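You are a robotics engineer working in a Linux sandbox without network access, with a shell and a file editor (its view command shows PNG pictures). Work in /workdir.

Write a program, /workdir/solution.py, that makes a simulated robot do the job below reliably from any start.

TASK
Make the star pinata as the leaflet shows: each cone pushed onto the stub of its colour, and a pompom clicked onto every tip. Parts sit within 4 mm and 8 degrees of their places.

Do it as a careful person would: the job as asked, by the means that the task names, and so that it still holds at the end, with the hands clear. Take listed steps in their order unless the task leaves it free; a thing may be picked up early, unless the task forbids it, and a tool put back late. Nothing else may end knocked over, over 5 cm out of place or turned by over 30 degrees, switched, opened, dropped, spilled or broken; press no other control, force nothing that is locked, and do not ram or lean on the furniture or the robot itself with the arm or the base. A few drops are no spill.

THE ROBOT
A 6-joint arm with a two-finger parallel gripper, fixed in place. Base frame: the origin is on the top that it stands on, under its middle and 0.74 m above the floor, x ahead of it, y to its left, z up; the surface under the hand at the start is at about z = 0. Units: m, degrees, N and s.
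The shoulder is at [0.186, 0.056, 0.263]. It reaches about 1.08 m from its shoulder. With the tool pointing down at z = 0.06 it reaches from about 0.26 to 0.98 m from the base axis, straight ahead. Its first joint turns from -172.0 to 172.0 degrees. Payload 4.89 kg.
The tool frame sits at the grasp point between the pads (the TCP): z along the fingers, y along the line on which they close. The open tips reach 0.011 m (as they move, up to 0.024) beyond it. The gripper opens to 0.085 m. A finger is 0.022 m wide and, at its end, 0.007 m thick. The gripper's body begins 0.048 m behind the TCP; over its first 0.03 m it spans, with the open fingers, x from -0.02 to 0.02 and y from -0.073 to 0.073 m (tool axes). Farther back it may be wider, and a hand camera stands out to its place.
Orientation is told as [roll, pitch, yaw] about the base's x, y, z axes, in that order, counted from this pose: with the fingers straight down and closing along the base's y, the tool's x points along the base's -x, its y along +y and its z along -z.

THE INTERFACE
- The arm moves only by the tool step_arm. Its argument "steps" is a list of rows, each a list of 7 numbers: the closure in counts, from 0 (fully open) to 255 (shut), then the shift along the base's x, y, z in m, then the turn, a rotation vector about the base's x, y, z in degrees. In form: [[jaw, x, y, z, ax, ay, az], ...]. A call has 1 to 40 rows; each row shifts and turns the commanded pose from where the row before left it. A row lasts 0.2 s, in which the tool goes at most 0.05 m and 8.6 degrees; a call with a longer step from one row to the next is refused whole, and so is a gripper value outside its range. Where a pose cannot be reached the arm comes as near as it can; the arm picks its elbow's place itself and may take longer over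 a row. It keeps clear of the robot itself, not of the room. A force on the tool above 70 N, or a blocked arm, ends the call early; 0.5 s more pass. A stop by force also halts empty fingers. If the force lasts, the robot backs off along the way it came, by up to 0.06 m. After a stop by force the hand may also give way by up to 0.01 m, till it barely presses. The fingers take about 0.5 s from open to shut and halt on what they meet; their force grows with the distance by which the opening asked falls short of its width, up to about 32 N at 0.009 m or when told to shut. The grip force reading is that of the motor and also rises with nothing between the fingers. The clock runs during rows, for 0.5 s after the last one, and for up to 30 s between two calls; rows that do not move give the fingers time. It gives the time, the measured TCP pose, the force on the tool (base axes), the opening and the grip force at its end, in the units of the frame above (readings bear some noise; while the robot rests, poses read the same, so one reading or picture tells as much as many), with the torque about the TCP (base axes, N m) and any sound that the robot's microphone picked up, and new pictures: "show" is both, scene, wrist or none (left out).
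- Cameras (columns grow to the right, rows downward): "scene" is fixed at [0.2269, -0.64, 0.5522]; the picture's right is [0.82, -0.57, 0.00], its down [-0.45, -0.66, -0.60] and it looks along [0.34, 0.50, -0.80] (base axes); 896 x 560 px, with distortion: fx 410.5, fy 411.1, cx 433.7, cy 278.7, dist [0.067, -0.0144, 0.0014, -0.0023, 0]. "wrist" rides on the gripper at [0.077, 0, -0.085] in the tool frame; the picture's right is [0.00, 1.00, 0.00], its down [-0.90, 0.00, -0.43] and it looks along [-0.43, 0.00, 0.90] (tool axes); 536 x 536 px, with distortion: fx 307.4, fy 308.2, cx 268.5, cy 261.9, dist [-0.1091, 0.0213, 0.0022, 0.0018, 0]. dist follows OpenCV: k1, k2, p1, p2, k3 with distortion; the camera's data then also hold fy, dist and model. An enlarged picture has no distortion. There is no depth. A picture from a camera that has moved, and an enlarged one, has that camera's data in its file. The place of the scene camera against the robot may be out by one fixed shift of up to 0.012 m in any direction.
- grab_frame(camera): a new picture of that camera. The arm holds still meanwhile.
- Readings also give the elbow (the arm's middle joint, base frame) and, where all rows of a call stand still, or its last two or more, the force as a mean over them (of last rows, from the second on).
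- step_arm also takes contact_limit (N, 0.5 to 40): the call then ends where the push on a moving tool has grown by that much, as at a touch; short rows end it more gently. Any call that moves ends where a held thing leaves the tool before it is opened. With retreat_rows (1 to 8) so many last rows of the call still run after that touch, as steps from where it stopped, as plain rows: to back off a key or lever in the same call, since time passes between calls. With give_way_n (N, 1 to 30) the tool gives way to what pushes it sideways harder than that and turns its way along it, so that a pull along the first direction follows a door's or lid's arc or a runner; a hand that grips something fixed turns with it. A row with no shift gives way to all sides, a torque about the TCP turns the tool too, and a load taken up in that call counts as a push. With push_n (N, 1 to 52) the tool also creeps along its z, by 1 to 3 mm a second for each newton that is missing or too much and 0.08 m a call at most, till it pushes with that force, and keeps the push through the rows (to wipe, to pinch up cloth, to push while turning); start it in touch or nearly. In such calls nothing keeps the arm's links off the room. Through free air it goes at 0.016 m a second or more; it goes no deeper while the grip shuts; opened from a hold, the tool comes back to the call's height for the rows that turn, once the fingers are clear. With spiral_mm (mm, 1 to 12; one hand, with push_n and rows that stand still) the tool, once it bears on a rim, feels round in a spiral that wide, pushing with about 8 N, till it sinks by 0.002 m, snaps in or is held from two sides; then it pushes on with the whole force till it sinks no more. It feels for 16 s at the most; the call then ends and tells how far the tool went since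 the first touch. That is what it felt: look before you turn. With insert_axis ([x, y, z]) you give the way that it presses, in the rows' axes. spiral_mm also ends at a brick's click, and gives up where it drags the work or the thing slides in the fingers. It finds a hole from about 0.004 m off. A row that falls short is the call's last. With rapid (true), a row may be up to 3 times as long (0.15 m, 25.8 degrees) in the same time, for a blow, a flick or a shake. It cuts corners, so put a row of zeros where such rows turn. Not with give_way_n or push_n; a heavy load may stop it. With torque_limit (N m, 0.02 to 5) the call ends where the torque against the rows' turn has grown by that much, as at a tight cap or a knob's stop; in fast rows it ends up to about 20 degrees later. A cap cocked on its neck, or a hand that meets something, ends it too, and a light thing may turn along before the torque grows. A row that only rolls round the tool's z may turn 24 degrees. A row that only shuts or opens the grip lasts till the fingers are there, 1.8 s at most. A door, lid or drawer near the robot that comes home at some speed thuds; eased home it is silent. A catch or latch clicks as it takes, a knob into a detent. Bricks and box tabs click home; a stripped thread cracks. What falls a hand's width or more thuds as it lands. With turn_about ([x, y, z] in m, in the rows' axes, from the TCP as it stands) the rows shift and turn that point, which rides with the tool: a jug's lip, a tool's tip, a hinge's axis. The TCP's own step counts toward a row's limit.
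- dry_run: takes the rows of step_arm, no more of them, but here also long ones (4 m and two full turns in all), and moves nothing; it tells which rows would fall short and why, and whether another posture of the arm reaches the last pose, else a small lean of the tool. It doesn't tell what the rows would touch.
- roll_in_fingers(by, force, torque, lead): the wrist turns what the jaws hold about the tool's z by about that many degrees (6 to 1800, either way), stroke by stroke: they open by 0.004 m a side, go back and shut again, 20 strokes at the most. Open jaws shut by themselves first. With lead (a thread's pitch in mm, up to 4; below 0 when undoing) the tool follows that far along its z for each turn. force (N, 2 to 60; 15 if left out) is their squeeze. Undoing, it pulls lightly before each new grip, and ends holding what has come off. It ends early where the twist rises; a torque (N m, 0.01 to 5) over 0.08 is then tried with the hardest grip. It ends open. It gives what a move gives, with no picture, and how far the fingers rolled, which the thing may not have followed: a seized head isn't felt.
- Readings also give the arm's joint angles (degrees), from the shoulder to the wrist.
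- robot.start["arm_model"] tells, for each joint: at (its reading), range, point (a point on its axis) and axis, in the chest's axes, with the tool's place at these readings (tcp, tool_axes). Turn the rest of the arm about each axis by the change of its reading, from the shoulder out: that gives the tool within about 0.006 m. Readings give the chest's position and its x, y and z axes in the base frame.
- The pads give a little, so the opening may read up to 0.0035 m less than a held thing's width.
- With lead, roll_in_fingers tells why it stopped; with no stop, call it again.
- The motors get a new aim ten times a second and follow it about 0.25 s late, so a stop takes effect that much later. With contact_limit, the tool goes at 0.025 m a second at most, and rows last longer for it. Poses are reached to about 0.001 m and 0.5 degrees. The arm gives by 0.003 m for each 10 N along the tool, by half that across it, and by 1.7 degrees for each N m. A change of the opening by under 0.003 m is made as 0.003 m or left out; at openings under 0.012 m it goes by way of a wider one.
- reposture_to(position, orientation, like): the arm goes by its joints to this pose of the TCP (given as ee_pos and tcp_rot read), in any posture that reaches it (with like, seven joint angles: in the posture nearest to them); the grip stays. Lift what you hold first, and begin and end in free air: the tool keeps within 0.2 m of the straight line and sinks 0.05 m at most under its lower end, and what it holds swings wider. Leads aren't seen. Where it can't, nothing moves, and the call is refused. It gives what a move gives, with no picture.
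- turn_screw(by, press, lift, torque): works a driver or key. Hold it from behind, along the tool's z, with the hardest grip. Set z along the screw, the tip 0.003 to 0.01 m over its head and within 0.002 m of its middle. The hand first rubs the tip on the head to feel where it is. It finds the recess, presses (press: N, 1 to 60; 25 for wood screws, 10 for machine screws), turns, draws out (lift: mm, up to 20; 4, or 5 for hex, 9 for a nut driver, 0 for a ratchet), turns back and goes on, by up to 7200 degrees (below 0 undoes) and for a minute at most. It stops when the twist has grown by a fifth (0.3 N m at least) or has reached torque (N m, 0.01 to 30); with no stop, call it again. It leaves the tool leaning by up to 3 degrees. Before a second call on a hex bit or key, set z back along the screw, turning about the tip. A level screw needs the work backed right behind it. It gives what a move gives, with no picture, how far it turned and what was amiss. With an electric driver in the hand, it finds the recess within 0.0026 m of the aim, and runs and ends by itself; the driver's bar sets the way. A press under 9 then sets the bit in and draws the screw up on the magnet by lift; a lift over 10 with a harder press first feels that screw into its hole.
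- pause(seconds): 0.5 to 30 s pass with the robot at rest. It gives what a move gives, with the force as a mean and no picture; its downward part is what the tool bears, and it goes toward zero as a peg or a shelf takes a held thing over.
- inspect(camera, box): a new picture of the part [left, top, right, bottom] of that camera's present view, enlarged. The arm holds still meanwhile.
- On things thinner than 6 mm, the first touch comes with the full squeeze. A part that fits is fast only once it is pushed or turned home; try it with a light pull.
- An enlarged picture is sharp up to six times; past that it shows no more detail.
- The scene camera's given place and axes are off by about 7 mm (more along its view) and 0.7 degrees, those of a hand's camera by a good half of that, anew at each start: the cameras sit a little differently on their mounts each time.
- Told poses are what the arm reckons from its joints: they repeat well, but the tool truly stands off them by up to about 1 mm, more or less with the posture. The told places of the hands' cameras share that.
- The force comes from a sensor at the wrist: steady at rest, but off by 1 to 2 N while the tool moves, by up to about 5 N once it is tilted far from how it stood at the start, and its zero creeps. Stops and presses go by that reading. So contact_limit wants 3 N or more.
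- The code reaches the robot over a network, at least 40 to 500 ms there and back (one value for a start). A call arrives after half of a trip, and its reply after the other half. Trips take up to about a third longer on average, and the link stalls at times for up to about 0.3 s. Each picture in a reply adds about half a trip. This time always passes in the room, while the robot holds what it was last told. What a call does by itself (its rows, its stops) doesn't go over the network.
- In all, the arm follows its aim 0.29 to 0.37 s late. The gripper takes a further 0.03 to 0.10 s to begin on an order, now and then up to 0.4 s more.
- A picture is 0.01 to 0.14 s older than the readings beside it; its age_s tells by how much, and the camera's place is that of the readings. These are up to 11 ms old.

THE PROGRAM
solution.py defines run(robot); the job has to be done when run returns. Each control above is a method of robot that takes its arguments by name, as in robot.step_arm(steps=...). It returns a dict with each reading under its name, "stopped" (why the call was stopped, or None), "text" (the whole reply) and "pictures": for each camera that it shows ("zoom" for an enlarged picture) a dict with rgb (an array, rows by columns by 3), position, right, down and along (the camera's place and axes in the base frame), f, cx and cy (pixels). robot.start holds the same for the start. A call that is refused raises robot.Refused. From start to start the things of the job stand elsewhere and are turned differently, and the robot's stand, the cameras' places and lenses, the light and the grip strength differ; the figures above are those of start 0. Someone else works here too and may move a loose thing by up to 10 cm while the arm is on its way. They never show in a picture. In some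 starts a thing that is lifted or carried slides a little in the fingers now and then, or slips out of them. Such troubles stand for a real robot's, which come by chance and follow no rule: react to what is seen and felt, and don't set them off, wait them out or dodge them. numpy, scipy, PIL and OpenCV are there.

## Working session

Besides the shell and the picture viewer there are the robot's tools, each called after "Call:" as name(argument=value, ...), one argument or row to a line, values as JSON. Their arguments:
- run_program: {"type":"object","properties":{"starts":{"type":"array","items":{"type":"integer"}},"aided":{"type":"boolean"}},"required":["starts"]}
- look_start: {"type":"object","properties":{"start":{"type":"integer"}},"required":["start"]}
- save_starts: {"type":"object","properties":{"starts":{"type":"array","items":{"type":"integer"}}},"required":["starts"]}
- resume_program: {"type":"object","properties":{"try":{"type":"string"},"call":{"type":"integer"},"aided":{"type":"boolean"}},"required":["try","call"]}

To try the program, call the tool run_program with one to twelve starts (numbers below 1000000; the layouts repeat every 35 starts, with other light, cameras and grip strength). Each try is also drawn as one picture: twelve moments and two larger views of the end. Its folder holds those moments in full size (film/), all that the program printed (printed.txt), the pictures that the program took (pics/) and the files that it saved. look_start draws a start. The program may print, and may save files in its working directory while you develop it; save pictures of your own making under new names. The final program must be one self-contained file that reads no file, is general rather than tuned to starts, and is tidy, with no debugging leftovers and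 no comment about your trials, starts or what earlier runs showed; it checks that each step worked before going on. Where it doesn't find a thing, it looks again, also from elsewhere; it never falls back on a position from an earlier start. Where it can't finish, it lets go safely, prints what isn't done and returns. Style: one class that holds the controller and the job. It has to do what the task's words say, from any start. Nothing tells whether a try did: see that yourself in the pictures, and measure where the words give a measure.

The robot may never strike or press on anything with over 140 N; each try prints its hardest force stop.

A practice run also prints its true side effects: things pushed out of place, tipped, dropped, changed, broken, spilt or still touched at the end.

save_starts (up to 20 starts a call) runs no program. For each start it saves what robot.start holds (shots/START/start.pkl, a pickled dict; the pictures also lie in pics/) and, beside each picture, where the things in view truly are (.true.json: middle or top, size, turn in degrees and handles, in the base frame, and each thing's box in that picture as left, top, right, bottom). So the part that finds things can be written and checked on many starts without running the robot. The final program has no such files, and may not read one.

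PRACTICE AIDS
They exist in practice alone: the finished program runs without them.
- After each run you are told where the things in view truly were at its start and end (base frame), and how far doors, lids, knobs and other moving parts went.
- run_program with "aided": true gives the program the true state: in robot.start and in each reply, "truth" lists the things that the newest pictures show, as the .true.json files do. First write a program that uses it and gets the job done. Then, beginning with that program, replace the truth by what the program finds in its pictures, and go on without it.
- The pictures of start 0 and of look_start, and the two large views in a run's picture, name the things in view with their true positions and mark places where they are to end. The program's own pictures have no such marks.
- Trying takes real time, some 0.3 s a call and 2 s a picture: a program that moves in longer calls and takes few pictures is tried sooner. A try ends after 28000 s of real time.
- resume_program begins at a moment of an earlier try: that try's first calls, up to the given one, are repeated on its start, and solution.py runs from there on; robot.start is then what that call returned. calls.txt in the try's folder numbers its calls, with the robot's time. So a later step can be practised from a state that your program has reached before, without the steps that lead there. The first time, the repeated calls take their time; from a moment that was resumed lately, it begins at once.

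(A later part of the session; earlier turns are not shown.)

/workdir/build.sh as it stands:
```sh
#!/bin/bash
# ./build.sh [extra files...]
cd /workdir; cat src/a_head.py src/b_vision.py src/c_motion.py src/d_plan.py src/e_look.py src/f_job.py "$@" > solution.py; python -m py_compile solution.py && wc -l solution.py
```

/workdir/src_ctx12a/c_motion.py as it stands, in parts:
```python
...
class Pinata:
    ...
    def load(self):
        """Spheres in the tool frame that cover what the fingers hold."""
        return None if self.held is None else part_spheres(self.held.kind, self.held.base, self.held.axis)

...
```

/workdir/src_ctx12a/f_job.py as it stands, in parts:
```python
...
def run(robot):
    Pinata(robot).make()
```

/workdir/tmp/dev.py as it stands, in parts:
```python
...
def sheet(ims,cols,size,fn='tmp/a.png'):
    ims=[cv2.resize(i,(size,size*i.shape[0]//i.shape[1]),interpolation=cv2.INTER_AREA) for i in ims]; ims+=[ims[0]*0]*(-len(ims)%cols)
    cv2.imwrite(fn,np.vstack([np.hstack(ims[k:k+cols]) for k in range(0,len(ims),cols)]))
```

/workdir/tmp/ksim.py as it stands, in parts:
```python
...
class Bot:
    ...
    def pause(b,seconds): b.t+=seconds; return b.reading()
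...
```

View /workdir/runs/059_start111/film.png

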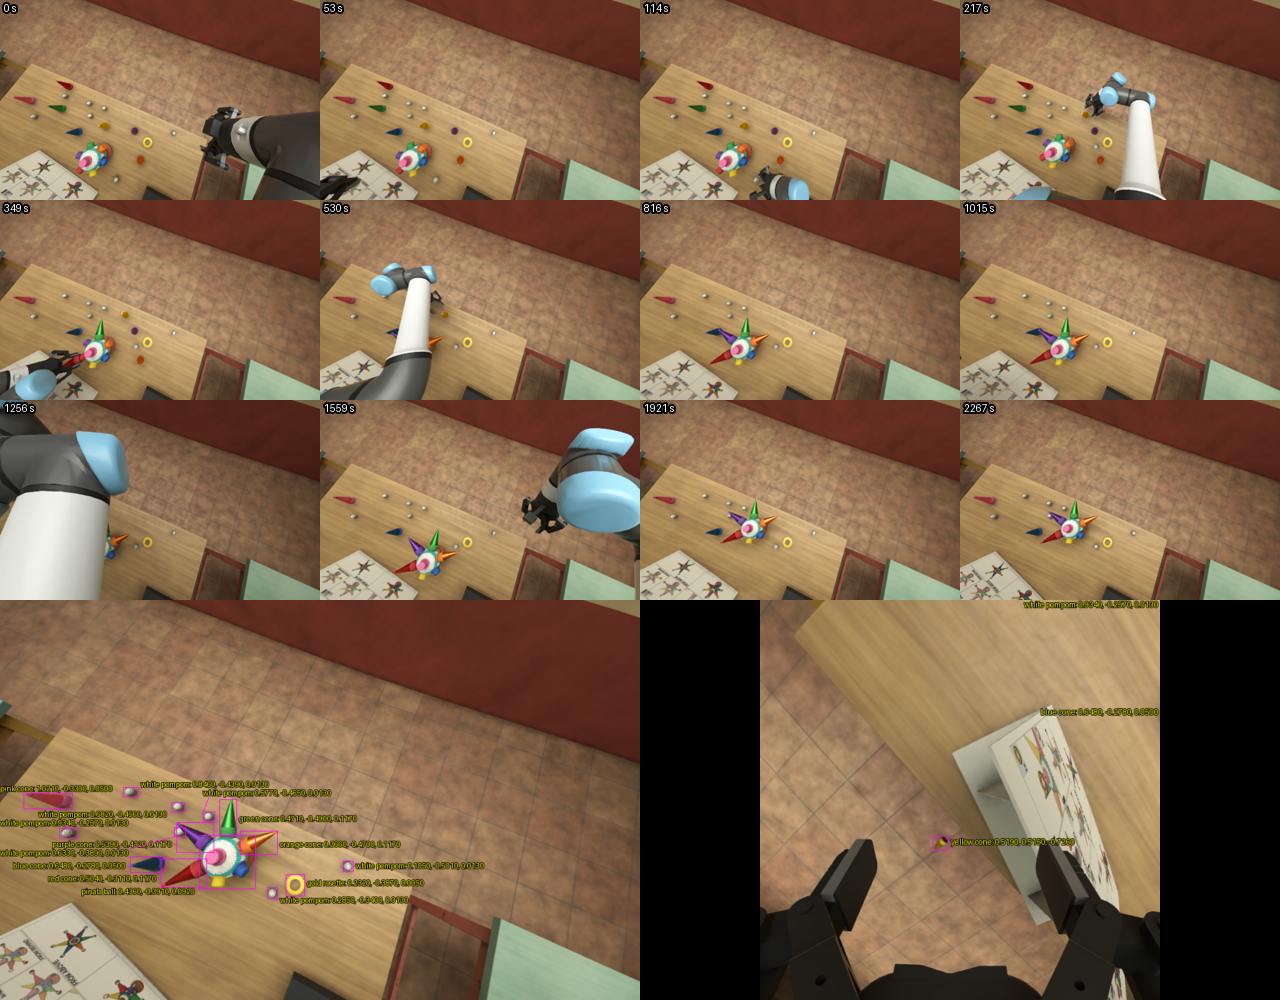

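View /workdir/runs/059_start110/film.png

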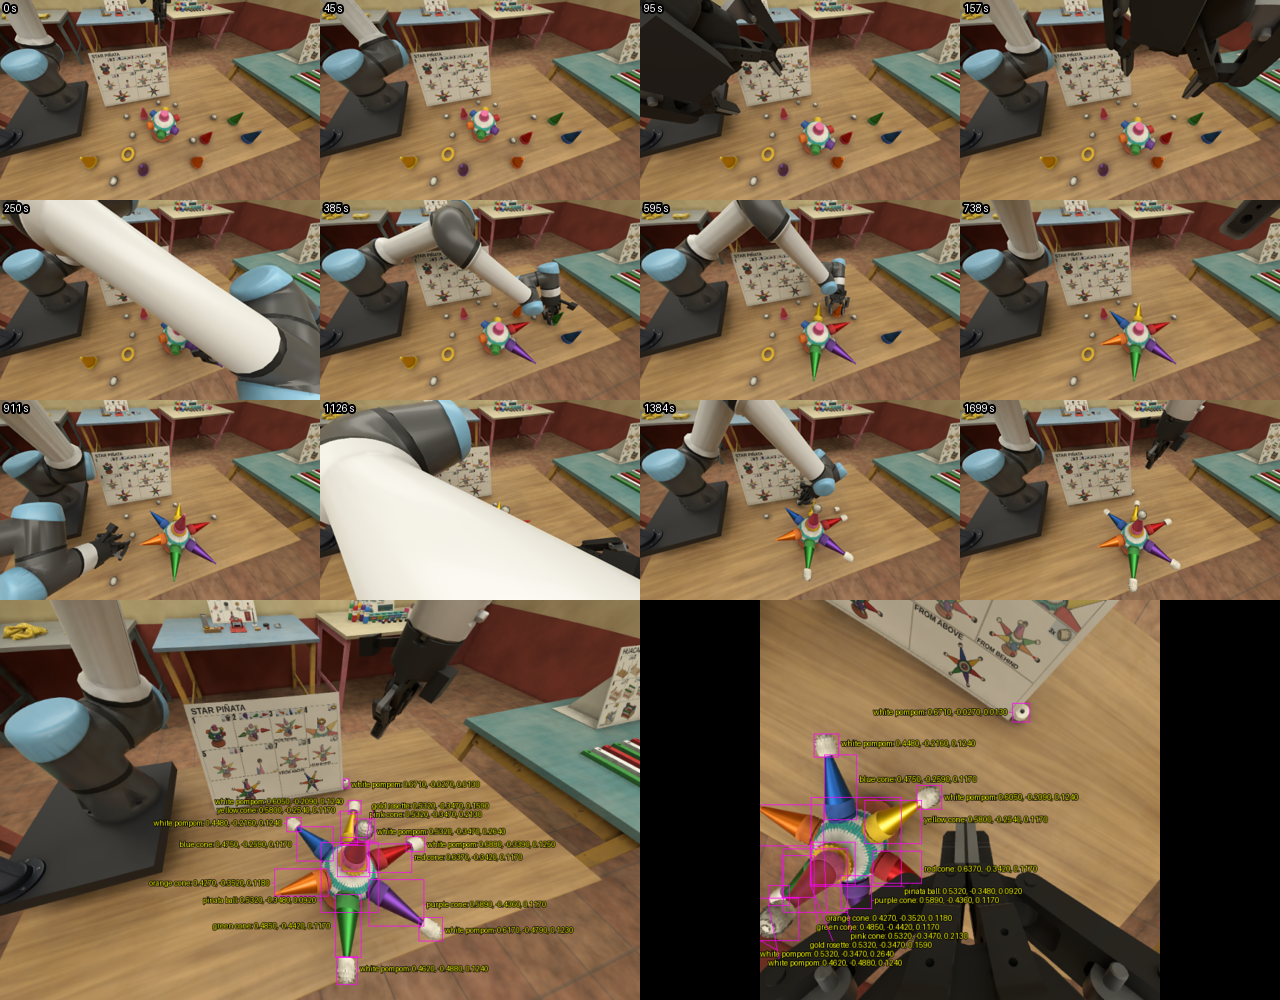

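```bash
cd /workdir; ls runs/059_start111 runs/059_start111/pics | head -30; ls runs/059_start111/pics | wc -l; head -20 runs/059_start111/calls.txt | cut -c1-220; cat src/z_debug.py
```

```text
runs/059_start111:
calls.txt
film
film.png
pics
printed.txt
solution.py

runs/059_start111/pics:
000_scene.json
000_scene.png
000_wrist.json
000_wrist.png
005_wrist.json
005_wrist.png
009_wrist.json
009_wrist.png
012_wrist.json
012_wrist.png
016_wrist.json
016_wrist.png
020_wrist.json
020_wrist.png
023_wrist.json
023_wrist.png
027_wrist.json
027_wrist.png
031_wrist.json
031_wrist.png
035_wrist.json
774
1 1.2 s step_arm
2 5.6 s step_arm
3 6.6 s pause
4 6.7 s grab_frame
5 9.8 s step_arm
6 10.9 s pause
7 11.0 s grab_frame
8 14.0 s step_arm
9 15.0 s pause
10 15.1 s grab_frame
11 20.5 s step_arm
12 21.6 s pause
13 21.7 s grab_frame
14 25.0 s step_arm
15 26.1 s pause
16 26.1 s grab_frame
17 28.6 s step_arm
18 29.6 s pause
19 29.7 s grab_frame
20 34.3 s step_arm


# ---- development layer
import pickle, time, traceback
np.set_printoptions(suppress=True,precision=4,linewidth=170)
LOG=open('log.txt','w'); ME=[None]; COUNT=[0]
def log(*a):
    print('[%.0f]'%ME[0].reading['time'],*a,file=LOG,flush=True)
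def mm(v): return (np.asarray(v)*1000).round(1).tolist()
def draw(v,pieces):
    im=v.rgb[:,:,::-1].copy(); im[v.blind]=im[v.blind]//2+30
    for s in pieces: cv2.drawContours(im,cv2.findContours(silhouette(v,s),cv2.RETR_LIST,cv2.CHAIN_APPROX_NONE)[0],-1,(255,255,0),1)
    return im
def snap(tag,v,pieces): cv2.imwrite('v%03d_%s.jpg'%(v.n,tag),draw(v,pieces),[1,80])
_picture=Pinata.picture
def picture(s,*a,**k):
    v=_picture(s,*a,**k); COUNT[0]+=1; v.n=COUNT[0]
    d={k:x for k,x in vars(v).items() if k not in('masks','hue','tone','hand')}; d['blind']=np.packbits(v.blind); d['rgb']=cv2.imencode('.jpg',v.rgb,[1,97,cv2.IMWRITE_JPEG_SAMPLING_FACTOR,cv2.IMWRITE_JPEG_SAMPLING_FACTOR_444])[1]; d['truth']=s.robot.truth
    d['state']=dict(ball=s.ball and vars(s.ball),leaflet=s.leaflet and vars(s.leaflet),fitted=set(s.fitted),held=s.held and vars(s.held),mount=s.mount,loose=[vars(p) for p in s.loose],width=s.reading['gripper_width'])
    pickle.dump(d,open('v%03d.pkl'%v.n,'wb')); return v
Pinata.picture=picture
_send=Pinata.send
def send(s,rows,**o):
    ok=_send(s,rows,**o)
    if not ok: log('CUT',s.joints,s.reading['stopped'],[l for l in s.reading['text'].split('\n') if not l.startswith(('ee_','tcp_','wrist_t','joint','elbow','chest','time'))][:6])
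    TR.append((s.tcp,np.array(s.reading['wrist_force'])))
    if s.reading.get('heard'): log('heard',s.reading['heard'])
    return ok
Pinata.send=send
_setback=Setback.__init__
def setback(e,*a): _setback(e,*a); log('SETBACK',*a,[f.name+':%d'%f.lineno for f in traceback.extract_stack()[-5:-1]])
Setback.__init__=setback
_init=Pinata.__init__
class Proxy:
    def __init__(p,r): p.r=r; p.n=0; p.truth=None; p.start=r.start; p.Refused=r.Refused
    def __getattr__(p,k):
        def f(**a):
            r=getattr(p.r,k)(**a); p.n+=1; p.truth=r.get('truth'); return r
        return f
def init(s,robot):
    import os
    res=robot.start['time']>0 and pickle.load(open('/workdir/tmp/resume.pkl','rb'))
    if res: robot.start['pictures']={'wrist':res['lens']}; robot.start={**res['reading'],**robot.start}
    _init(s,Proxy(robot)); ME[0]=s
    if res: s.robot.n=res.pop('n'); COUNT[0]=res.pop('count'); res.pop('reading'); res.pop('aim',0); res.pop('pressed',0); vars(s).update(res)
_advance=Pinata.advance
def advance(s):
    d={k:v for k,v in vars(s).items() if k!='robot'}; d['n']=s.robot.n; d['count']=COUNT[0]; d['reading']={k:v for k,v in s.reading.items() if k!='pictures'}
    pickle.dump(d,open('s%04d.pkl'%s.robot.n,'wb')); log('---- call',s.robot.n,'fitted',len(s.fitted),'clicked',len(s.clicked)); return _advance(s)
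Pinata.advance=advance
Pinata.__init__=init
def wrap(name,before=None,after=None):
    f=getattr(Pinata,name)
    def g(s,*a,**k):
        if before: log(name,before(s,*a,**k))
        r=f(s,*a,**k)
        if after: log(name,'->',after(s,r,*a,**k))
        return r
    setattr(Pinata,name,g)
_fit_piece=fit_piece
def fit_piece(views,solid,pivot,others,spread,reaches):
    r,share=_fit_piece(views,solid,pivot,others,spread,reaches); l=solid.axes.T@(pivot-solid.origin)
    log('  fit_piece',solid.colour,[v.n for v in views],'shift',mm(r.origin+r.axes@l-pivot),'tilt %.1f share %.2f'%(angle_between(r.axes[:,2],solid.axes[:,2]),share))
    for v in views: snap('piece',v,[r])
    return r,share
_centre=centre_pompom
def centre_pompom(v,solid,reach):
    r,c=_centre(v,solid,reach); log('  rings',v.n,mm((r.origin-solid.origin)@frame_along(r.axes[:,2],v.tool[1][:,1])[:,:2]),'%.2f'%c); snap('piece',v,[r]); return r,c
_examine=examine
def examine(view,part,others):
    global QUIET
    QUIET=True; r=_examine(view,part,others); QUIET=False
    log('  examine',view.n,mm(r.spot),r.posture,round(r.bearing)); snap('part',view,[part_piece(r)])
    return r
_refit=refit; QUIET=False
def refit(views,part,others,reaches):
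    r,share=_refit(views,part,others,reaches)
    if reaches is CLOSE_UP and not QUIET: log('  refit',views[0].n,mm(r.spot-part.spot),'share %.2f'%share,r.posture,round(r.bearing)); snap('part',views[0],[part_piece(r)])
    return r,share
_find_leaflet=find_leaflet
def find_leaflet(views,ball,others):
    r=_find_leaflet(views,ball,others)
    if r:
        A=turn('z',r.bearing); e=np.linspace(r.foot+A@(.21,.1485,0),r.foot+A@(-.21,.1485,0),99)
        log('  leaflet',[v.n for v in views],mm(r.foot[:2]),'%.1f share %.2f d %.3f'%(r.bearing,r.share,np.linalg.norm((e-SHOULDER)[:,:2],axis=1).min()))
        for v in views: snap('leaf',v,leaflet_pieces(r))
    return r
wrap('find_room',after=lambda s,r:('leaflet',s.leaflet.foot[:2].round(3),round(s.leaflet.bearing),len(s.loose),s.missing()))
wrap('swing_leaflet',before=lambda s,l,t:(mm(l.foot[:2]),round(l.bearing,1),s.swung,t),after=lambda s,r,l,t:mm(s.tcp))
wrap('calibrate',after=lambda s,r:(mm(s.mount[:3]),s.mount[3:].round(2)))
wrap('look_at_ball',after=lambda s,r:(r.n,mm(s.ball.centre[:2]),round(float(s.ball.bearing)%360,1),snap('ball',r,ball_pieces(s.ball,s.fitted)) or len(s.loose)))
wrap('pick',before=lambda s,p,h,*a:(p.kind,p.colour,p.posture,mm(p.spot),h.lean,a),after=lambda s,r,p,h,*a:(s.reading['gripper_width'],s.reading['grip_force']))
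wrap('fit',before=lambda s:(s.held.kind,s.held.stub)); wrap('set_down',after=lambda s,r,*a:mm(s.loose[-1].spot)); wrap('survey',before=lambda s,e,*a:(s.missing()[:3],a),after=lambda s,r,*a:(len(r),s.missing()[:3]))
wrap('click',before=lambda s,stub:(stub,s.overshoot)); wrap('press_top',after=lambda s,r,*a:s.sounds)
wrap('shift_ball',before=lambda s,g,w:(s.top_is_bare(),mm(s.ball.centre[:2]),round(s.ball.bearing%360),'to',mm(g.centre[:2]),round(g.bearing%360),mm(w.gaps.max())))
_make_room=Pinata.make_room
def make_room(s):
    t=time.process_time()
    try: return _make_room(s)
    finally:
        if time.process_time()-t>3: log('  make_room cpu %.0f'%(time.process_time()-t))
Pinata.make_room=make_room
_proud=Pinata.stands_proud
def stands_proud(s,v,stub):
    r=_proud(s,v,stub); r and log('PROUD',stub); return r
Pinata.stands_proud=stands_proud
_rest=Pinata.rest; TR=[]
def rest(s):
    F=_rest(s); f=__import__('sys')._getframe(1)
    if f.f_code.co_name=='pick' and 'zero' in f.f_locals: log('  landing %.1f'%np.linalg.norm(F-f.f_locals['zero']),f.f_locals['part'].kind,f.f_locals['held'].lean)
    TR[:]=[(s.tcp,F)]; return F
Pinata.rest=rest
_slide=Pinata.slide
def slide(s,seat,line,goal,zero,limit,pat):
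    TR.clear(); p0=s.tcp; d=st=None
    try: d,st=_slide(s,seat,line,goal,zero,limit,pat); return d,st
    finally:
        A=level_frame(seat.axis); log('  slide%s %s/%.1f'%('' if goal>0 else '-off',d and round(d*1e3,1),seat.depth*1e3),st,'end(h,v)',mm((s.tcp-p0)@A[:,:2]),' '.join('%.0f(%.1f,%.1f):%.1f(%.1f,%.1f)'%(*(1e3*(p-p0)@A*(1,1,-1))[[2,0,1]],*((F-zero)@A)[[2,0,1]]) for p,F in TR if np.linalg.norm(F-zero)>1.0))
Pinata.slide=slide
_check=Pinata.check_star
def check_star(s,v):
    f=set(s.fitted); _check(s,v)
    if f!=s.fitted: log('STRUCK OFF',f-s.fitted)
Pinata.check_star=check_star
_run=run
def run(robot):
    t=time.process_time(); open('t0.txt','w').write(str(time.time()))
    try: _run(robot)
    finally:
        s=ME[0]; L=open('log.txt').read(); print('fitted',len(s.fitted),'clicked',len(s.clicked),'setbacks',L.count('SETBACK'),'pics',COUNT[0],'cpu %.0f'%(time.process_time()-t))
```

```bash
cd /workdir; cat runs/059_start111/pics/005_wrist.json; ls runs/059_start111/pics | grep -v json | tr '\n' ' ' | cut -c1-1800; echo; awk '$2>500 && $2<830' runs/059_start111/calls.txt | awk '{printf "%s:%s:%s ", $1,$2,substr($4,1,4)}' | cut -c1-4000; cat tmp/sh2.py
```

```text
{"position": [0.215, -0.3161, 0.6763], "right": [0.7842, -0.2366, 0.5736], "down": [-0.4554, -0.8474, 0.273], "along": [0.4215, -0.4752, -0.7723], "f": 307.4, "cx": 268.5, "cy": 261.9, "fy": 308.2, "dist": [-0.1091, 0.0213, 0.0022, 0.0018, 0], "model": "radial", "age_s": 0.018}000_scene.png 000_wrist.png 005_wrist.png 009_wrist.png 012_wrist.png 016_wrist.png 020_wrist.png 023_wrist.png 027_wrist.png 031_wrist.png 035_wrist.png 038_wrist.png 042_wrist.png 044_zoom.png 048_zoom.png 051_zoom.png 055_zoom.png 058_zoom.png 062_zoom.png 066_zoom.png 069_zoom.png 073_zoom.png 076_zoom.png 080_wrist.png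 082_zoom.png 086_wrist.png 088_zoom.png 092_zoom.png 1000_wrist.png 1002_zoom.png 1005_wrist.png 1008_wrist.png 1011_wrist.png 1014_wrist.png 1017_wrist.png 1020_wrist.png 1023_wrist.png 1026_wrist.png 1029_wrist.png 1032_wrist.png 1035_wrist.png 1038_wrist.png 1041_wrist.png 1045_wrist.png 1048_wrist.png 1051_zoom.png 1065_wrist.png 1067_zoom.png 1070_wrist.png 1073_wrist.png 1076_wrist.png 1080_wrist.png 1083_wrist.png 1086_wrist.png 1089_wrist.png 108_wrist.png 1092_wrist.png 1095_wrist.png 1098_wrist.png 1101_wrist.png 1104_wrist.png 1107_wrist.png 110_zoom.png 1110_wrist.png 1113_wrist.png 1116_wrist.png 1119_zoom.png 1131_wrist.png 1133_zoom.png 1136_wrist.png 1139_wrist.png 1142_wrist.png 1145_wrist.png 1148_wrist.png 114_zoom.png 1151_wrist.png 1154_wrist.png 1157_wrist.png 1160_wrist.png 1163_wrist.png 1166_wrist.png 1169_wrist.png 1172_wrist.png 1175_wrist.png 1179_wrist.png 1182_wrist.png 1185_wrist.png 1187_zoom.png 1190_wrist.png 1193_wrist.png 1196_wrist.png 1199_wrist.png 1202_wrist.png 1205_wrist.png 1208_wrist.png 1211_wrist.png 1214_wrist.png 1217_wrist.png 1220_wrist.png 1223_wrist.png 1226_wrist.png 1229_wrist.png 1244_wrist.png 1247_wrist.png 1250_wrist.png 1253_wrist.png 1256_wrist.png 1259_wrist.png 1262_wrist.png 1265_wrist.png 1268_wrist.png 1271_wrist.png 1273_zoom.png 1276_wrist.png 1279_wrist.png 1282_wrist.png 1285_wrist.png 1288_wrist.png 1291_wrist.png 1294_wrist.png 1298_wrist.png 129_wrist.png 1301_wrist.png 1304_wris

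344:500.5:step 345:501.9:step 346:503.4:step 347:504.8:step 348:506.2:step 349:507.7:step 350:509.1:step 351:510.5:step 352:512.0:step 353:513.0:step 354:514.6:step 355:517.7:step 356:518.8:paus 357:518.8:grab 358:520.1:paus 359:520.2:insp 360:523.6:step 361:524.6:paus 362:524.7:grab 363:528.8:step 364:529.9:paus 365:530.0:insp 366:530.9:step 367:532.0:paus 368:533.4:step 369:534.2:step 370:535.1:step 371:535.9:step 372:536.8:step 373:537.8:paus 374:538.9:step 375:539.9:step 376:544.9:step 377:546.0:paus 378:546.0:grab 379:547.4:paus 380:547.4:insp 381:550.6:step 382:551.6:paus 383:551.7:grab 384:554.4:step 385:555.5:paus 386:555.6:grab 387:558.5:step 388:559.5:paus 389:559.6:grab 390:562.6:step 391:563.6:paus 392:563.7:grab 393:567.5:step 394:568.6:paus 395:568.6:grab 396:572.2:step 397:573.2:paus 398:573.3:grab 399:578.0:step 400:579.0:paus 401:579.1:grab 402:583.6:step 403:584.7:paus 404:584.8:grab 405:588.6:step 406:589.7:paus 407:589.8:grab 408:592.6:step 409:593.7:paus 410:593.8:grab 411:599.5:step 412:600.6:paus 413:600.7:grab 414:607.5:step 415:608.5:paus 416:608.6:grab 417:612.7:step 418:613.8:paus 419:613.8:grab 420:616.1:step 421:617.1:paus 422:617.2:grab 423:621.2:step 424:622.3:paus 425:622.3:grab 426:623.6:paus 427:623.7:insp 428:626.7:step 429:627.7:paus 430:627.8:grab 431:630.3:step 432:631.3:paus 433:631.4:grab 434:634.4:step 435:635.5:paus 436:635.5:grab 437:639.1:step 438:640.2:paus 439:640.2:grab 440:643.9:step 441:644.9:paus 442:645.0:grab 443:648.5:step 444:649.5:paus 445:649.6:grab 446:652.6:step 447:653.7:paus 448:653.7:grab 449:658.7:step 450:659.8:paus 451:659.8:grab 452:665.3:step 453:666.4:paus 454:666.4:grab 455:670.2:step 456:671.3:paus 457:671.3:grab 458:677.2:step 459:678.3:paus 460:678.3:grab 461:684.6:step 462:685.7:paus 463:685.8:grab 464:688.1:step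 465:689.2:paus 466:689.2:grab 467:693.1:step 468:694.2:paus 469:694.2:grab 470:696.7:step 471:697.8:paus 472:697.9:grab 473:702.0:step 474:703.1:paus 475:703.2:grab 476:704.5:paus 477:704.5:insp 478:707.5:step 479:708.6:paus 480:708.7:grab 481:711.8:step 482:712.9:paus 483:712.9:grab 484:716.2:step 485:717.3:paus 486:717.4:grab 487:719.9:step 488:720.9:paus 489:721.0:grab 490:724.5:step 491:725.6:paus 492:725.6:grab 493:729.0:step 494:730.0:paus 495:730.1:grab 496:734.3:step 497:735.4:paus 498:735.5:grab 499:740.4:step 500:741.4:paus 501:741.5:grab 502:746.3:step 503:747.4:paus 504:747.4:grab 505:750.0:step 506:751.0:paus 507:751.1:grab 508:756.7:step 509:757.8:paus 510:757.9:grab 511:760.9:step 512:761.9:paus 513:762.0:grab 514:769.6:step 515:770.7:paus 516:770.8:grab 517:774.5:step 518:775.6:paus 519:775.7:grab 520:778.6:step 521:779.7:paus 522:779.8:grab 523:782.1:step 524:783.2:paus 525:783.3:grab 526:787.3:step 527:788.4:paus 528:788.5:grab 529:795.1:step 530:796.2:paus 531:796.2:insp 532:798.0:step 533:798.9:step 534:799.7:step 535:800.5:step 536:801.4:step 537:803.8:step 538:805.0:step 539:807.7:step 540:809.1:step 541:810.2:step 542:811.8:step 543:814.4:step 544:815.5:paus 545:815.6:grab 546:816.9:paus 547:817.0:insp 548:820.4:step 549:821.5:paus 550:821.5:grab 551:824.0:step 552:825.1:paus 553:825.2:grab 554:828.4:step 555:829.5:paus 556:829.6:grab 
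import sys,glob; exec(open('/workdir/tmp/dev.py').read())
cols,size=int(sys.argv[1]),int(sys.argv[2]); ims=[]
for a in sys.argv[3:]:
    if '_' in a: run=a.replace('_','_start'); continue
    raw=a.endswith('r'); n=a.rstrip('r')
    f=[] if raw else glob.glob(f'/workdir/runs/{run}/v{int(n):03d}_*.jpg'); ims.append(cv2.imread(f[0]) if f else cv2.imdecode(pickle.load(open(f'/workdir/runs/{run}/v{int(n):03d}.pkl','rb'))['rgb'],1)[:,:,::-1].copy()); cv2.putText(ims[-1],run[9:]+':'+n,(5,25),0,.8,(0,255,255),2)
sheet(ims,cols,size,'/workdir/tmp/a.png')
```

```bash
cd /workdir; cat > tmp/sh3.py <<'E'
import sys,glob,json; exec(open('/workdir/tmp/dev.py').read())
cols,size=int(sys.argv[1]),int(sys.argv[2]); ims=[]
for a in sys.argv[3:]:
    if '_' in a: run=a.replace('_','_start'); continue
    f=glob.glob(f'/workdir/runs/{run}/pics/{int(a):03d}_*.png')[0]; ims.append(cv2.imread(f)); j=json.load(open(f[:-3]+'json'))
    cv2.putText(ims[-1],run[9:]+':'+a,(5,25),0,.8,(0,255,255),2); print(a,j['position'],j['along'])
sheet(ims,cols,size,'/workdir/tmp/a.png')
E
python tmp/sh3.py 4 330 059_111 358 360 363 366 379 381 384 387
```

```text
Traceback (most recent call last):
  File "/workdir/tmp/sh3.py", line 5, in <module>
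    f=glob.glob(f'/workdir/runs/{run}/pics/{int(a):03d}_*.png')[0]; ims.append(cv2.imread(f)); j=json.load(open(f[:-3]+'json'))
      ~~~~~~~~~~~~~~~~~~~~~~~~~~~~~~~~~~~~~~~~~~~~~~~~~~~~~~~~~^^^
IndexError: list index out of range
```

View /workdir/tmp/a.png

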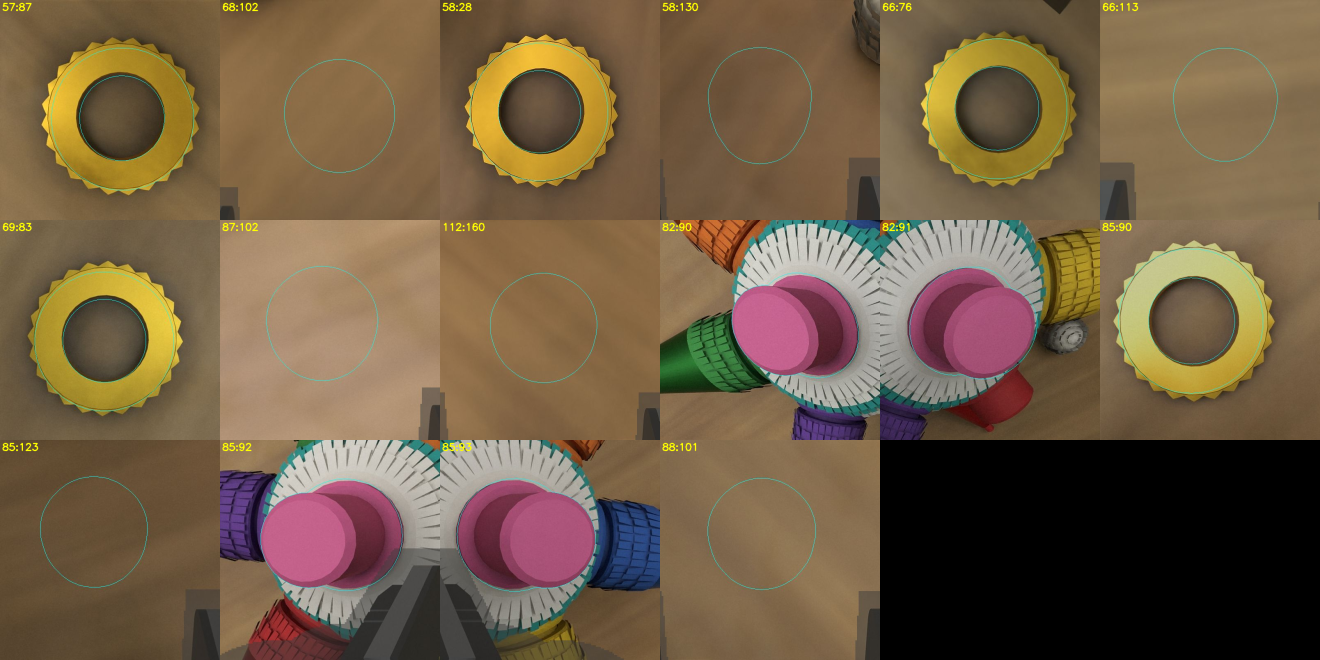

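```bash
cd /workdir; ls runs/059_start111/pics | grep png | sort -n | awk -F_ '$1>330 && $1<440' | tr '\n' ' '; awk '$1>300 && $1<380' runs/059_start111/calls.txt | grep -v pause | awk '{printf "%s:%s:%s ", $1,$2,substr($4,1,4)}'
```

```text
340_wrist.png 342_zoom.png 346_wrist.png 349_zoom.png 357_zoom.png 360_zoom.png 364_zoom.png 366_zoom.png 396_wrist.png 398_zoom.png 401_wrist.png 405_zoom.png 418_wrist.png 420_zoom.png 423_wrist.png 426_wrist.png 430_wrist.png 433_wrist.png 436_wrist.png 439_wrist.png 301:443.3:step 302:446.4:step 304:447.5:grab 306:448.9:insp 307:452.6:step 309:453.7:grab 310:460.7:step 312:461.9:insp 313:462.8:step 315:465.3:step 317:467.4:step 318:468.5:step 320:469.6:insp 321:474.0:step 323:475.1:insp 324:477.8:step 326:478.9:insp 328:480.2:insp 329:482.1:step 330:483.2:step 331:484.0:step 332:484.8:step 333:485.7:step 334:486.5:step 336:489.0:step 337:490.4:step 338:491.9:step 339:493.3:step 340:494.7:step 341:496.2:step 342:497.6:step 343:499.1:step 344:500.5:step 345:501.9:step 346:503.4:step 347:504.8:step 348:506.2:step 349:507.7:step 350:509.1:step 351:510.5:step 352:512.0:step 353:513.0:step 354:514.6:step 355:517.7:step 357:518.8:grab 359:520.2:insp 360:523.6:step 362:524.7:grab 363:528.8:step 365:530.0:insp 366:530.9:step 368:533.4:step 369:534.2:step 370:535.1:step 371:535.9:step 372:536.8:step 374:538.9:step 375:539.9:step 376:544.9:step 378:546.0:grab 
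```

```bash
cd /workdir; python tmp/sh3.py 4 330 059_111 396 398 401 405 418 420 423 426
```

```text
396 [0.4549, -0.2717, 0.6172] [0.0418, 0.2228, -0.974]
398 [0.4549, -0.2716, 0.6173] [0.0419, 0.2227, -0.974]
401 [0.4325, -0.4807, 0.3933] [0.1168, 0.1969, -0.9735]
405 [0.5023, -0.5086, 0.174] [-0.4176, 0.1587, -0.8947]
418 [0.4552, -0.2705, 0.6175] [0.225, -0.0007, -0.9743]
420 [0.4552, -0.2705, 0.6175] [0.225, -0.0008, -0.9743]
423 [0.3982, -0.493, 0.4196] [0.2125, -0.0777, -0.974]
426 [0.6095, -0.4926, 0.4186] [0.2098, 0.0774, -0.9746]
```

View /workdir/tmp/a.png

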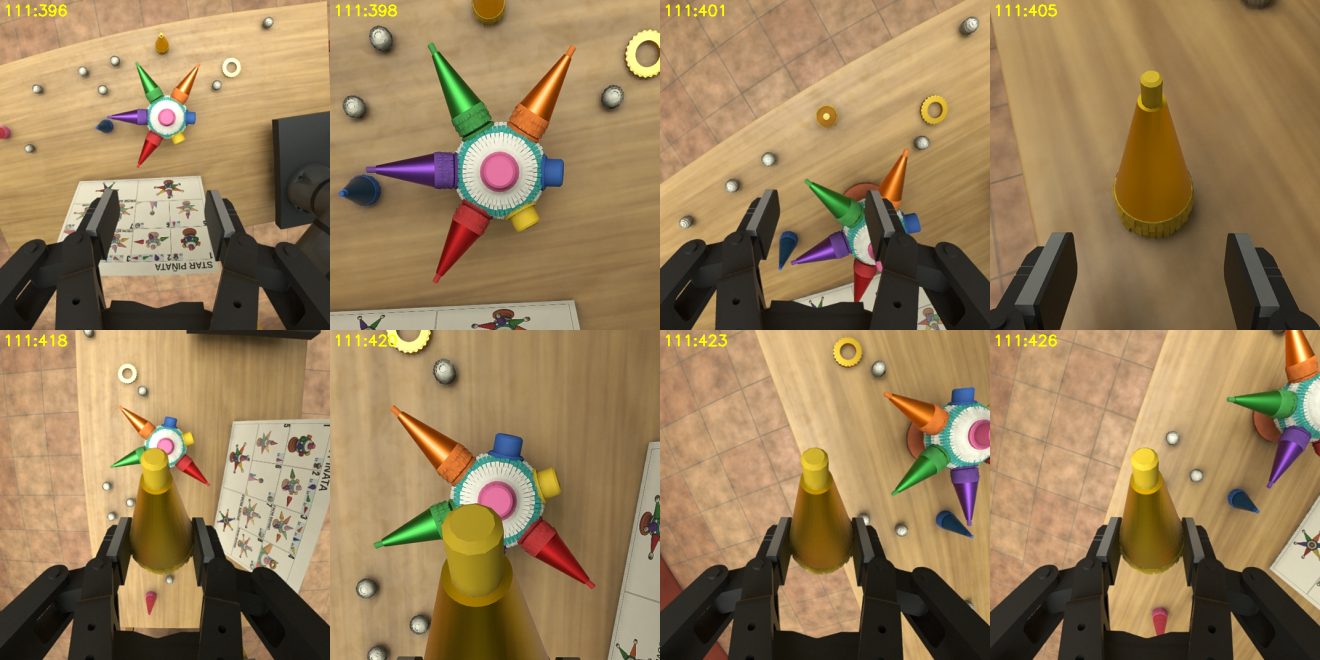

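```bash
cd /workdir; cat > solution.py <<'E'
def run(robot):
    show=lambda r: print(r['time'],r['ee_pos'],r['gripper_width'],r['grip_force'],r['wrist_force'],r['stopped'],r.get('heard'),[l for l in r['text'].split('\n') if not l.startswith(('ee_','tcp_','wrist_','joint','elbow','chest','time','grip'))])
    show(robot.start)
    for k in range(4): show(robot.pause(seconds=0.5))
    robot.grab_frame(camera='wrist')
E
```

```text
(no output)
```

Call:
resume_program(
  try="059_start111",
  call=375,
)

```text
start 111: the program ran to its end; ended at 544 s after 5 calls; force stops 0; side effects: pn yellow is still touched; picture: runs/060_start111/film.png
truly, at the start (base frame, m): pinata ball middle [0.452, -0.23, 0.092], turned 69.0 degrees; red cone middle [0.866, -0.503, 0.05], turned 76.0 degrees; yellow cone middle [0.512, -0.372, 0.05], turned -45.0 degrees; blue cone middle [0.648, -0.278, 0.05], turned 85.0 degrees; orange cone middle [0.23, -0.287, 0.05], turned -118.0 degrees; green cone middle [0.821, -0.36, 0.05], turned 127.0 degrees; purple cone middle [0.334, -0.414, 0.05], turned 98.0 degrees; pink cone middle [1.021, -0.33, 0.05], turned 81.0 degrees; gold rosette middle [0.232, -0.387, 0.005], turned 139.0 degrees; white pompom middle [0.105, -0.501, 0.013], turned 33.0 degrees; white pompom middle [0.313, -0.152, 0.013], turned 8.0 degrees; white pompom middle [0.577, -0.465, 0.013], turned -154.0 degrees; white pompom middle [0.682, -0.456, 0.013], turned 108.0 degrees; white pompom middle [0.846, -0.439, 0.013], turned -49.0 degrees; white pompom middle [0.934, -0.257, 0.013], turned -99.0 degrees; white pompom middle [0.633, -0.389, 0.013], turned -174.0 degrees
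truly, at the end (base frame, m): pinata ball middle [0.452, -0.27, 0.092], turned 49.0 degrees; red cone middle [0.52, -0.192, 0.118], turned 130.0 degrees; yellow cone middle [0.43, -0.481, 0.07], turned -56.0 degrees; blue cone middle [0.648, -0.278, 0.05], turned 85.0 degrees; orange cone middle [0.384, -0.348, 0.119], turned -39.0 degrees; purple cone middle [0.554, -0.29, 0.119], turned 76.0 degrees; pink cone middle [1.021, -0.33, 0.05], turned 81.0 degrees; gold rosette middle [0.232, -0.387, 0.005], turned 139.0 degrees; white pompom middle [0.105, -0.501, 0.013], turned 33.0 degrees; white pompom middle [0.285, -0.34, 0.013], turned 19.0 degrees; white pompom middle [0.682, -0.456, 0.013], turned 108.0 degrees; white pompom middle [0.934, -0.257, 0.013], turned -99.0 degrees; white pompom middle [0.633, -0.389, 0.013], turned -174.0 degrees
539.9 [0.4404, -0.4841, 0.0437] 0.0404 0.3 [-3.2, -0.4, -3.9] None None []
541.0 [0.4404, -0.4841, 0.0436] 0.04 9.4 [-2.7, -0.8, -3.7] None None ['mean force: [-2.76, -0.63, -3.5]']
542.0 [0.4404, -0.4841, 0.0436] 0.04 9.2 [-2.8, -0.8, -3.8] None None ['mean force: [-2.8, -0.68, -3.49]']
543.1 [0.4404, -0.4841, 0.0436] 0.04 9.2 [-2.9, -0.6, -3.5] None None ['mean force: [-2.77, -0.63, -3.5]']
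544.1 [0.4404, -0.4841, 0.0436] 0.04 8.5 [-2.6, -0.5, -3.8] None None ['mean force: [-2.78, -0.63, -3.52]']
```

```bash
cd /workdir; ./build.sh; ls runs/059_start110/pics | grep png | sort -n | awk -F_ '$1>880' | sed 's/_wrist.png/w/; s/_zoom.png/z/' | tr '\n' ' '; echo; awk '$2>1280' runs/059_start110/calls.txt | grep -v pause | awk '{printf "%s:%d:%s ", $1,$2,substr($4,1,1)}'; cat tmp/dev.py | head -40
```

```text
2036 solution.py
882z 886w 888z 891z 903z 906z 910w 912z 915w 917z 920z 934w 936z 939w 941z 944z 955z 958z 961z 963z 988w 990z 1000w 1002z 1005w 1007z 1010z 1020z 1024w 1026z 1029w 1032w 1034z 1037z 1049z 1052z 1055z 1057z 1078w 1080z 1090w 1092z 1095w 1097z 1100z 1109z 1112z 1115z 1117z 1142w 1144z 1151w 1153z 1156w 1158z 1161w 1163z 1166w 1168z 1171w 1174w 1176z 1179w 1182w 1184z 1188w 1191w 1193z 1196w 1199w 1201z 1204w 1207w 1209z 1212w 1215w 1217z 1220w 1223w 1225z 1228w 1231w 1233z 1236w 
880:1285:s 882:1286:i 883:1287:s 885:1290:s 886:1291:s 887:1292:s 888:1293:s 890:1295:s 891:1297:s 893:1298:i 894:1304:s 896:1306:i 897:1309:s 899:1310:i 901:1311:i 902:1313:s 903:1314:s 904:1315:s 905:1316:s 906:1317:s 907:1318:s 909:1321:s 910:1322:s 911:1324:s 912:1325:s 913:1327:s 914:1328:s 915:1330:s 916:1331:s 917:1333:s 918:1335:s 919:1336:s 920:1338:s 921:1339:s 922:1340:s 923:1344:s 925:1346:g 927:1347:i 928:1352:s 929:1353:s 930:1354:s 931:1355:s 932:1356:s 933:1356:s 934:1358:s 935:1361:s 937:1363:g 939:1364:i 940:1367:s 942:1369:g 944:1370:i 945:1375:s 947:1376:i 948:1377:s 950:1380:s 951:1381:s 953:1384:s 954:1385:s 956:1386:i 957:1393:s 958:1397:s 960:1398:g 962:1399:i 963:1403:s 965:1404:g 966:1408:s 968:1410:g 970:1411:i 971:1414:s 973:1415:i 974:1416:s 976:1419:s 977:1420:s 978:1420:s 979:1421:s 980:1422:s 982:1425:s 983:1427:s 985:1428:i 986:1433:s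 988:1434:i 989:1436:s 991:1438:i 993:1439:i 994:1441:s 995:1442:s 997:1445:s 998:1446:s 999:1448:s 1000:1449:s 1001:1451:s 1002:1452:s 1003:1454:s 1004:1455:s 1005:1457:s 1006:1459:s 1007:1460:s 1008:1462:s 1009:1463:s 1010:1465:s 1011:1468:s 1013:1469:g 1015:1471:i 1016:1476:s 1017:1477:s 1018:1478:s 1019:1479:s 1020:1480:s 1021:1481:s 1022:1482:s 1023:1486:s 1025:1487:g 1027:1488:i 1028:1492:s 1030:1493:g 1032:1495:i 1033:1500:s 1035:1502:i 1036:1503:s 1038:1505:s 1039:1506:s 1041:1509:s 1042:1511:s 1044:1512:i 1045:1517:s 1047:1518:i 1048:1521:s 1050:1522:i 1052:1523:i 1053:1526:s 1054:1527:s 1055:1528:s 1056:1529:s 1057:1529:s 1058:1530:s 1060:1533:s 1061:1535:s 1062:1536:s 1063:1538:s 1064:1539:s 1065:1541:s 1066:1542:s 1067:1544:s 1068:1545:s 1069:1547:s 1070:1549:s 1071:1550:s 1072:1551:s 1073:1553:s 1074:1557:s 1076:1559:g 1078:1560:i 1079:1565:s 1080:1566:s 1081:1567:s 1082:1568:s 1083:1572:s 1085:1573:g 1087:1574:i 1088:1576:s 1090:1578:g 1092:1579:i 1093:1582:s 1095:1583:g 1097:1585:i 1098:1587:s 1100:1588:g 1102:1589:i 1103:1593:s 1105:1594:g 1106:1599:s 1108:1600:g 1110:1601:i 1111:1605:s 1113:1607:g 1114:1611:s 1116:1613:g 1118:1614:i 1119:1618:s 1121:1620:g 1122:1625:s 1124:1626:g 1126:1627:i 1127:1631:s 1129:1632:g 1130:1636:s 1132:1637:g 1134:1639:i 1135:1642:s 1137:1643:g 1138:1648:s 1140:1650:g 1142:1651:i 1143:1655:s 1145:1656:g 1146:1661:s 1148:1662:g 1150:1663:i 1151:1668:s 1153:1669:g 1154:1675:s 1156:1677:g 1158:1678:i 1159:1683:s 1161:1684:g 1162:1690:s 1164:1691:g 1166:1692:i 1167:1697:s 1169:1699:g import pickle,glob,sys,time,numpy as np,cv2
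np.set_printoptions(suppress=True,precision=4,linewidth=170)
L=pickle.load(open('/workdir/tmp/layouts.pkl','rb'))
def proj(p,X):
    A=np.c_[p['right'],p['down'],p['along']]; d=(np.array(X,float).reshape(-1,3)-p['position'])@A
    K=np.array([[p['f'],0,p['cx']],[0,p.get('fy',p['f']),p['cy']],[0,0,1]])
    u=cv2.projectPoints(d,np.zeros(3),np.zeros(3),K,np.array(p.get('dist',[0]*5),float))[0][:,0]
    u[(d[:,2]<0.01)|(np.abs(d[:,:2]).max(1)>1.2*d[:,2])]=-99; return u
def raw_view(p):
    rgb=p['rgb']; f=p['f']; c=np.array([p['cx'],p['cy']])
    if 'dist' in p:
        K=np.array([[p['f'],0,p['cx']],[0,p['fy'],p['cy']],[0,0,1]]); f=0.92*f; N=np.array([[f,0,c[0]],[0,f,c[1]],[0,0,1]])
        rgb=cv2.undistort(rgb,K,np.array(p['dist'],float),None,N)
    return Record(rgb=rgb,f=f,centre=c,eye=np.array(p['position']),axes=np.c_[p['right'],p['down'],p['along']])
def truth_pieces(T):
    out=[]
    for t in T:
        c=np.array(t['centre']); n=t['name'].split()
        if n[-1]=='ball':
            c[2]=BALL_HEIGHT; A=turn('z',t['yaw']); out+=[piece('sphere',None,c,A),piece('foot','foot',c,A),piece('top stub','pink stub',c,A)]+[piece('side stub',k+' stub',c,A@frame_along(direction(b,STUB_RISE))) for k,b in STUB_BEARING.items()]
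        elif len(n)>1: out.append(piece(n[1],n[0],c*[1,1,0],np.eye(3)))
    return out
def tool_of(r): return np.array(r['ee_pos']),Rotation.from_euler('xyz',r['tcp_rot'],degrees=True).as_matrix()@TOOL_DOWN
def balance(st): return TABLE_TINT*130
def full_view(p,r,bal=None,margin=None):
    v=raw_view(p); v.tool=tool_of(r); v.told=(v.eye,v.axes)
    v.blind=hidden_by_hand(v,r['gripper_width'],margin or (0.006 if 'dist' in p else 0.0015))|(v.rgb.max(-1)==0)*('dist' in p)
    sm=cv2.GaussianBlur(v.rgb.astype('f4'),(0,0),.7); v.table=table_colour(v.rgb,v.blind,TABLE_TINT*130 if bal is None else bal); v.masks,v.hue=colour_masks(sm,v.table); v.tone=np.sqrt(sm); return v
def draw(v,pieces,k=1):
    im=cv2.resize(v.rgb[:,:,::-1],None,fx=k,fy=k,interpolation=cv2.INTER_CUBIC); w=Record(**vars(v)); w.rgb=im; w.f=v.f*k; w.centre=(v.centre+.5)*k-.5
    for s in pieces: cv2.drawContours(im,cv2.findContours(silhouette(w,s),cv2.RETR_LIST,cv2.CHAIN_APPROX_NONE)[0],-1,(255,255,0),1)
    return im
def load_view(fn):
    d=pickle.load(open(fn,'rb')); st=d.pop('state'); v=Record(**d); v.rgb=cv2.imdecode(v.rgb,1); v.blind=np.unpackbits(v.blind)[:536*536].reshape(536,536)>0
    sm=cv2.GaussianBlur(v.rgb.astype('f4'),(0,0),.7); v.masks,v.hue=colour_masks(sm,v.table); v.tone=np.sqrt(sm)
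    v.s=Record(**{k:(Record(**x) if isinstance(x,dict) else [Record(**p) for p in x] if isinstance(x,list) else x) for k,x in st.items()}); return v
def sheet(ims,cols,size,fn='tmp/a.png'):
    ims=[cv2.resize(i,(size,size*i.shape[0]//i.shape[1]),interpolation=cv2.INTER_AREA) for i in ims]; ims+=[ims[0]*0]*(-len(ims)%cols)
    cv2.imwrite(fn,np.vstack([np.hstack(ims[k:k+cols]) for k in range(0,len(ims),cols)]))
```

```bash
cd /workdir; python tmp/sh3.py 5 270 059_110 1007 1010 1020 1024 1029 1032 1151 1156 1158 1161 1166 1171 1179 1188 1236
```

```text
1007 [0.5474, -0.0924, 0.3667] [-0.0348, -0.2235, -0.974]
1010 [0.5981, -0.1024, 0.1841] [-0.2812, 0.048, -0.9585]
1020 [0.5584, -0.094, 0.1597] [-0.281, 0.0478, -0.9585]
1024 [0.527, -0.3211, 0.6152] [0.0386, -0.2258, -0.9734]
1029 [0.7534, -0.1257, 0.4186] [0.1082, -0.1909, -0.9756]
1032 [0.3412, -0.1369, 0.3658] [-0.0379, -0.2263, -0.9733]
1151 [0.5217, -0.3303, 0.616] [-0.2267, -0.0014, -0.974]
1156 [0.5315, -0.3466, 0.6153] [-0.2271, -0.0016, -0.9739]
1158 [0.5315, -0.3466, 0.6153] [-0.2272, -0.0016, -0.9739]
1161 [0.531, -0.347, 0.6165] [-0.2098, -0.0769, -0.9747]
1166 [0.531, -0.3471, 0.6154] [-0.2102, -0.0771, -0.9746]
1171 [0.706, -0.0025, 0.4178] [0.0316, -0.22, -0.975]
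1179 [0.7802, 0.018, 0.4179] [0.0431, -0.2175, -0.9751]
1188 [0.7949, 0.0356, 0.4179] [-0.0382, -0.222, -0.9743]
1236 [0.6118, -0.1255, 0.4176] [0.1063, -0.1967, -0.9747]
```

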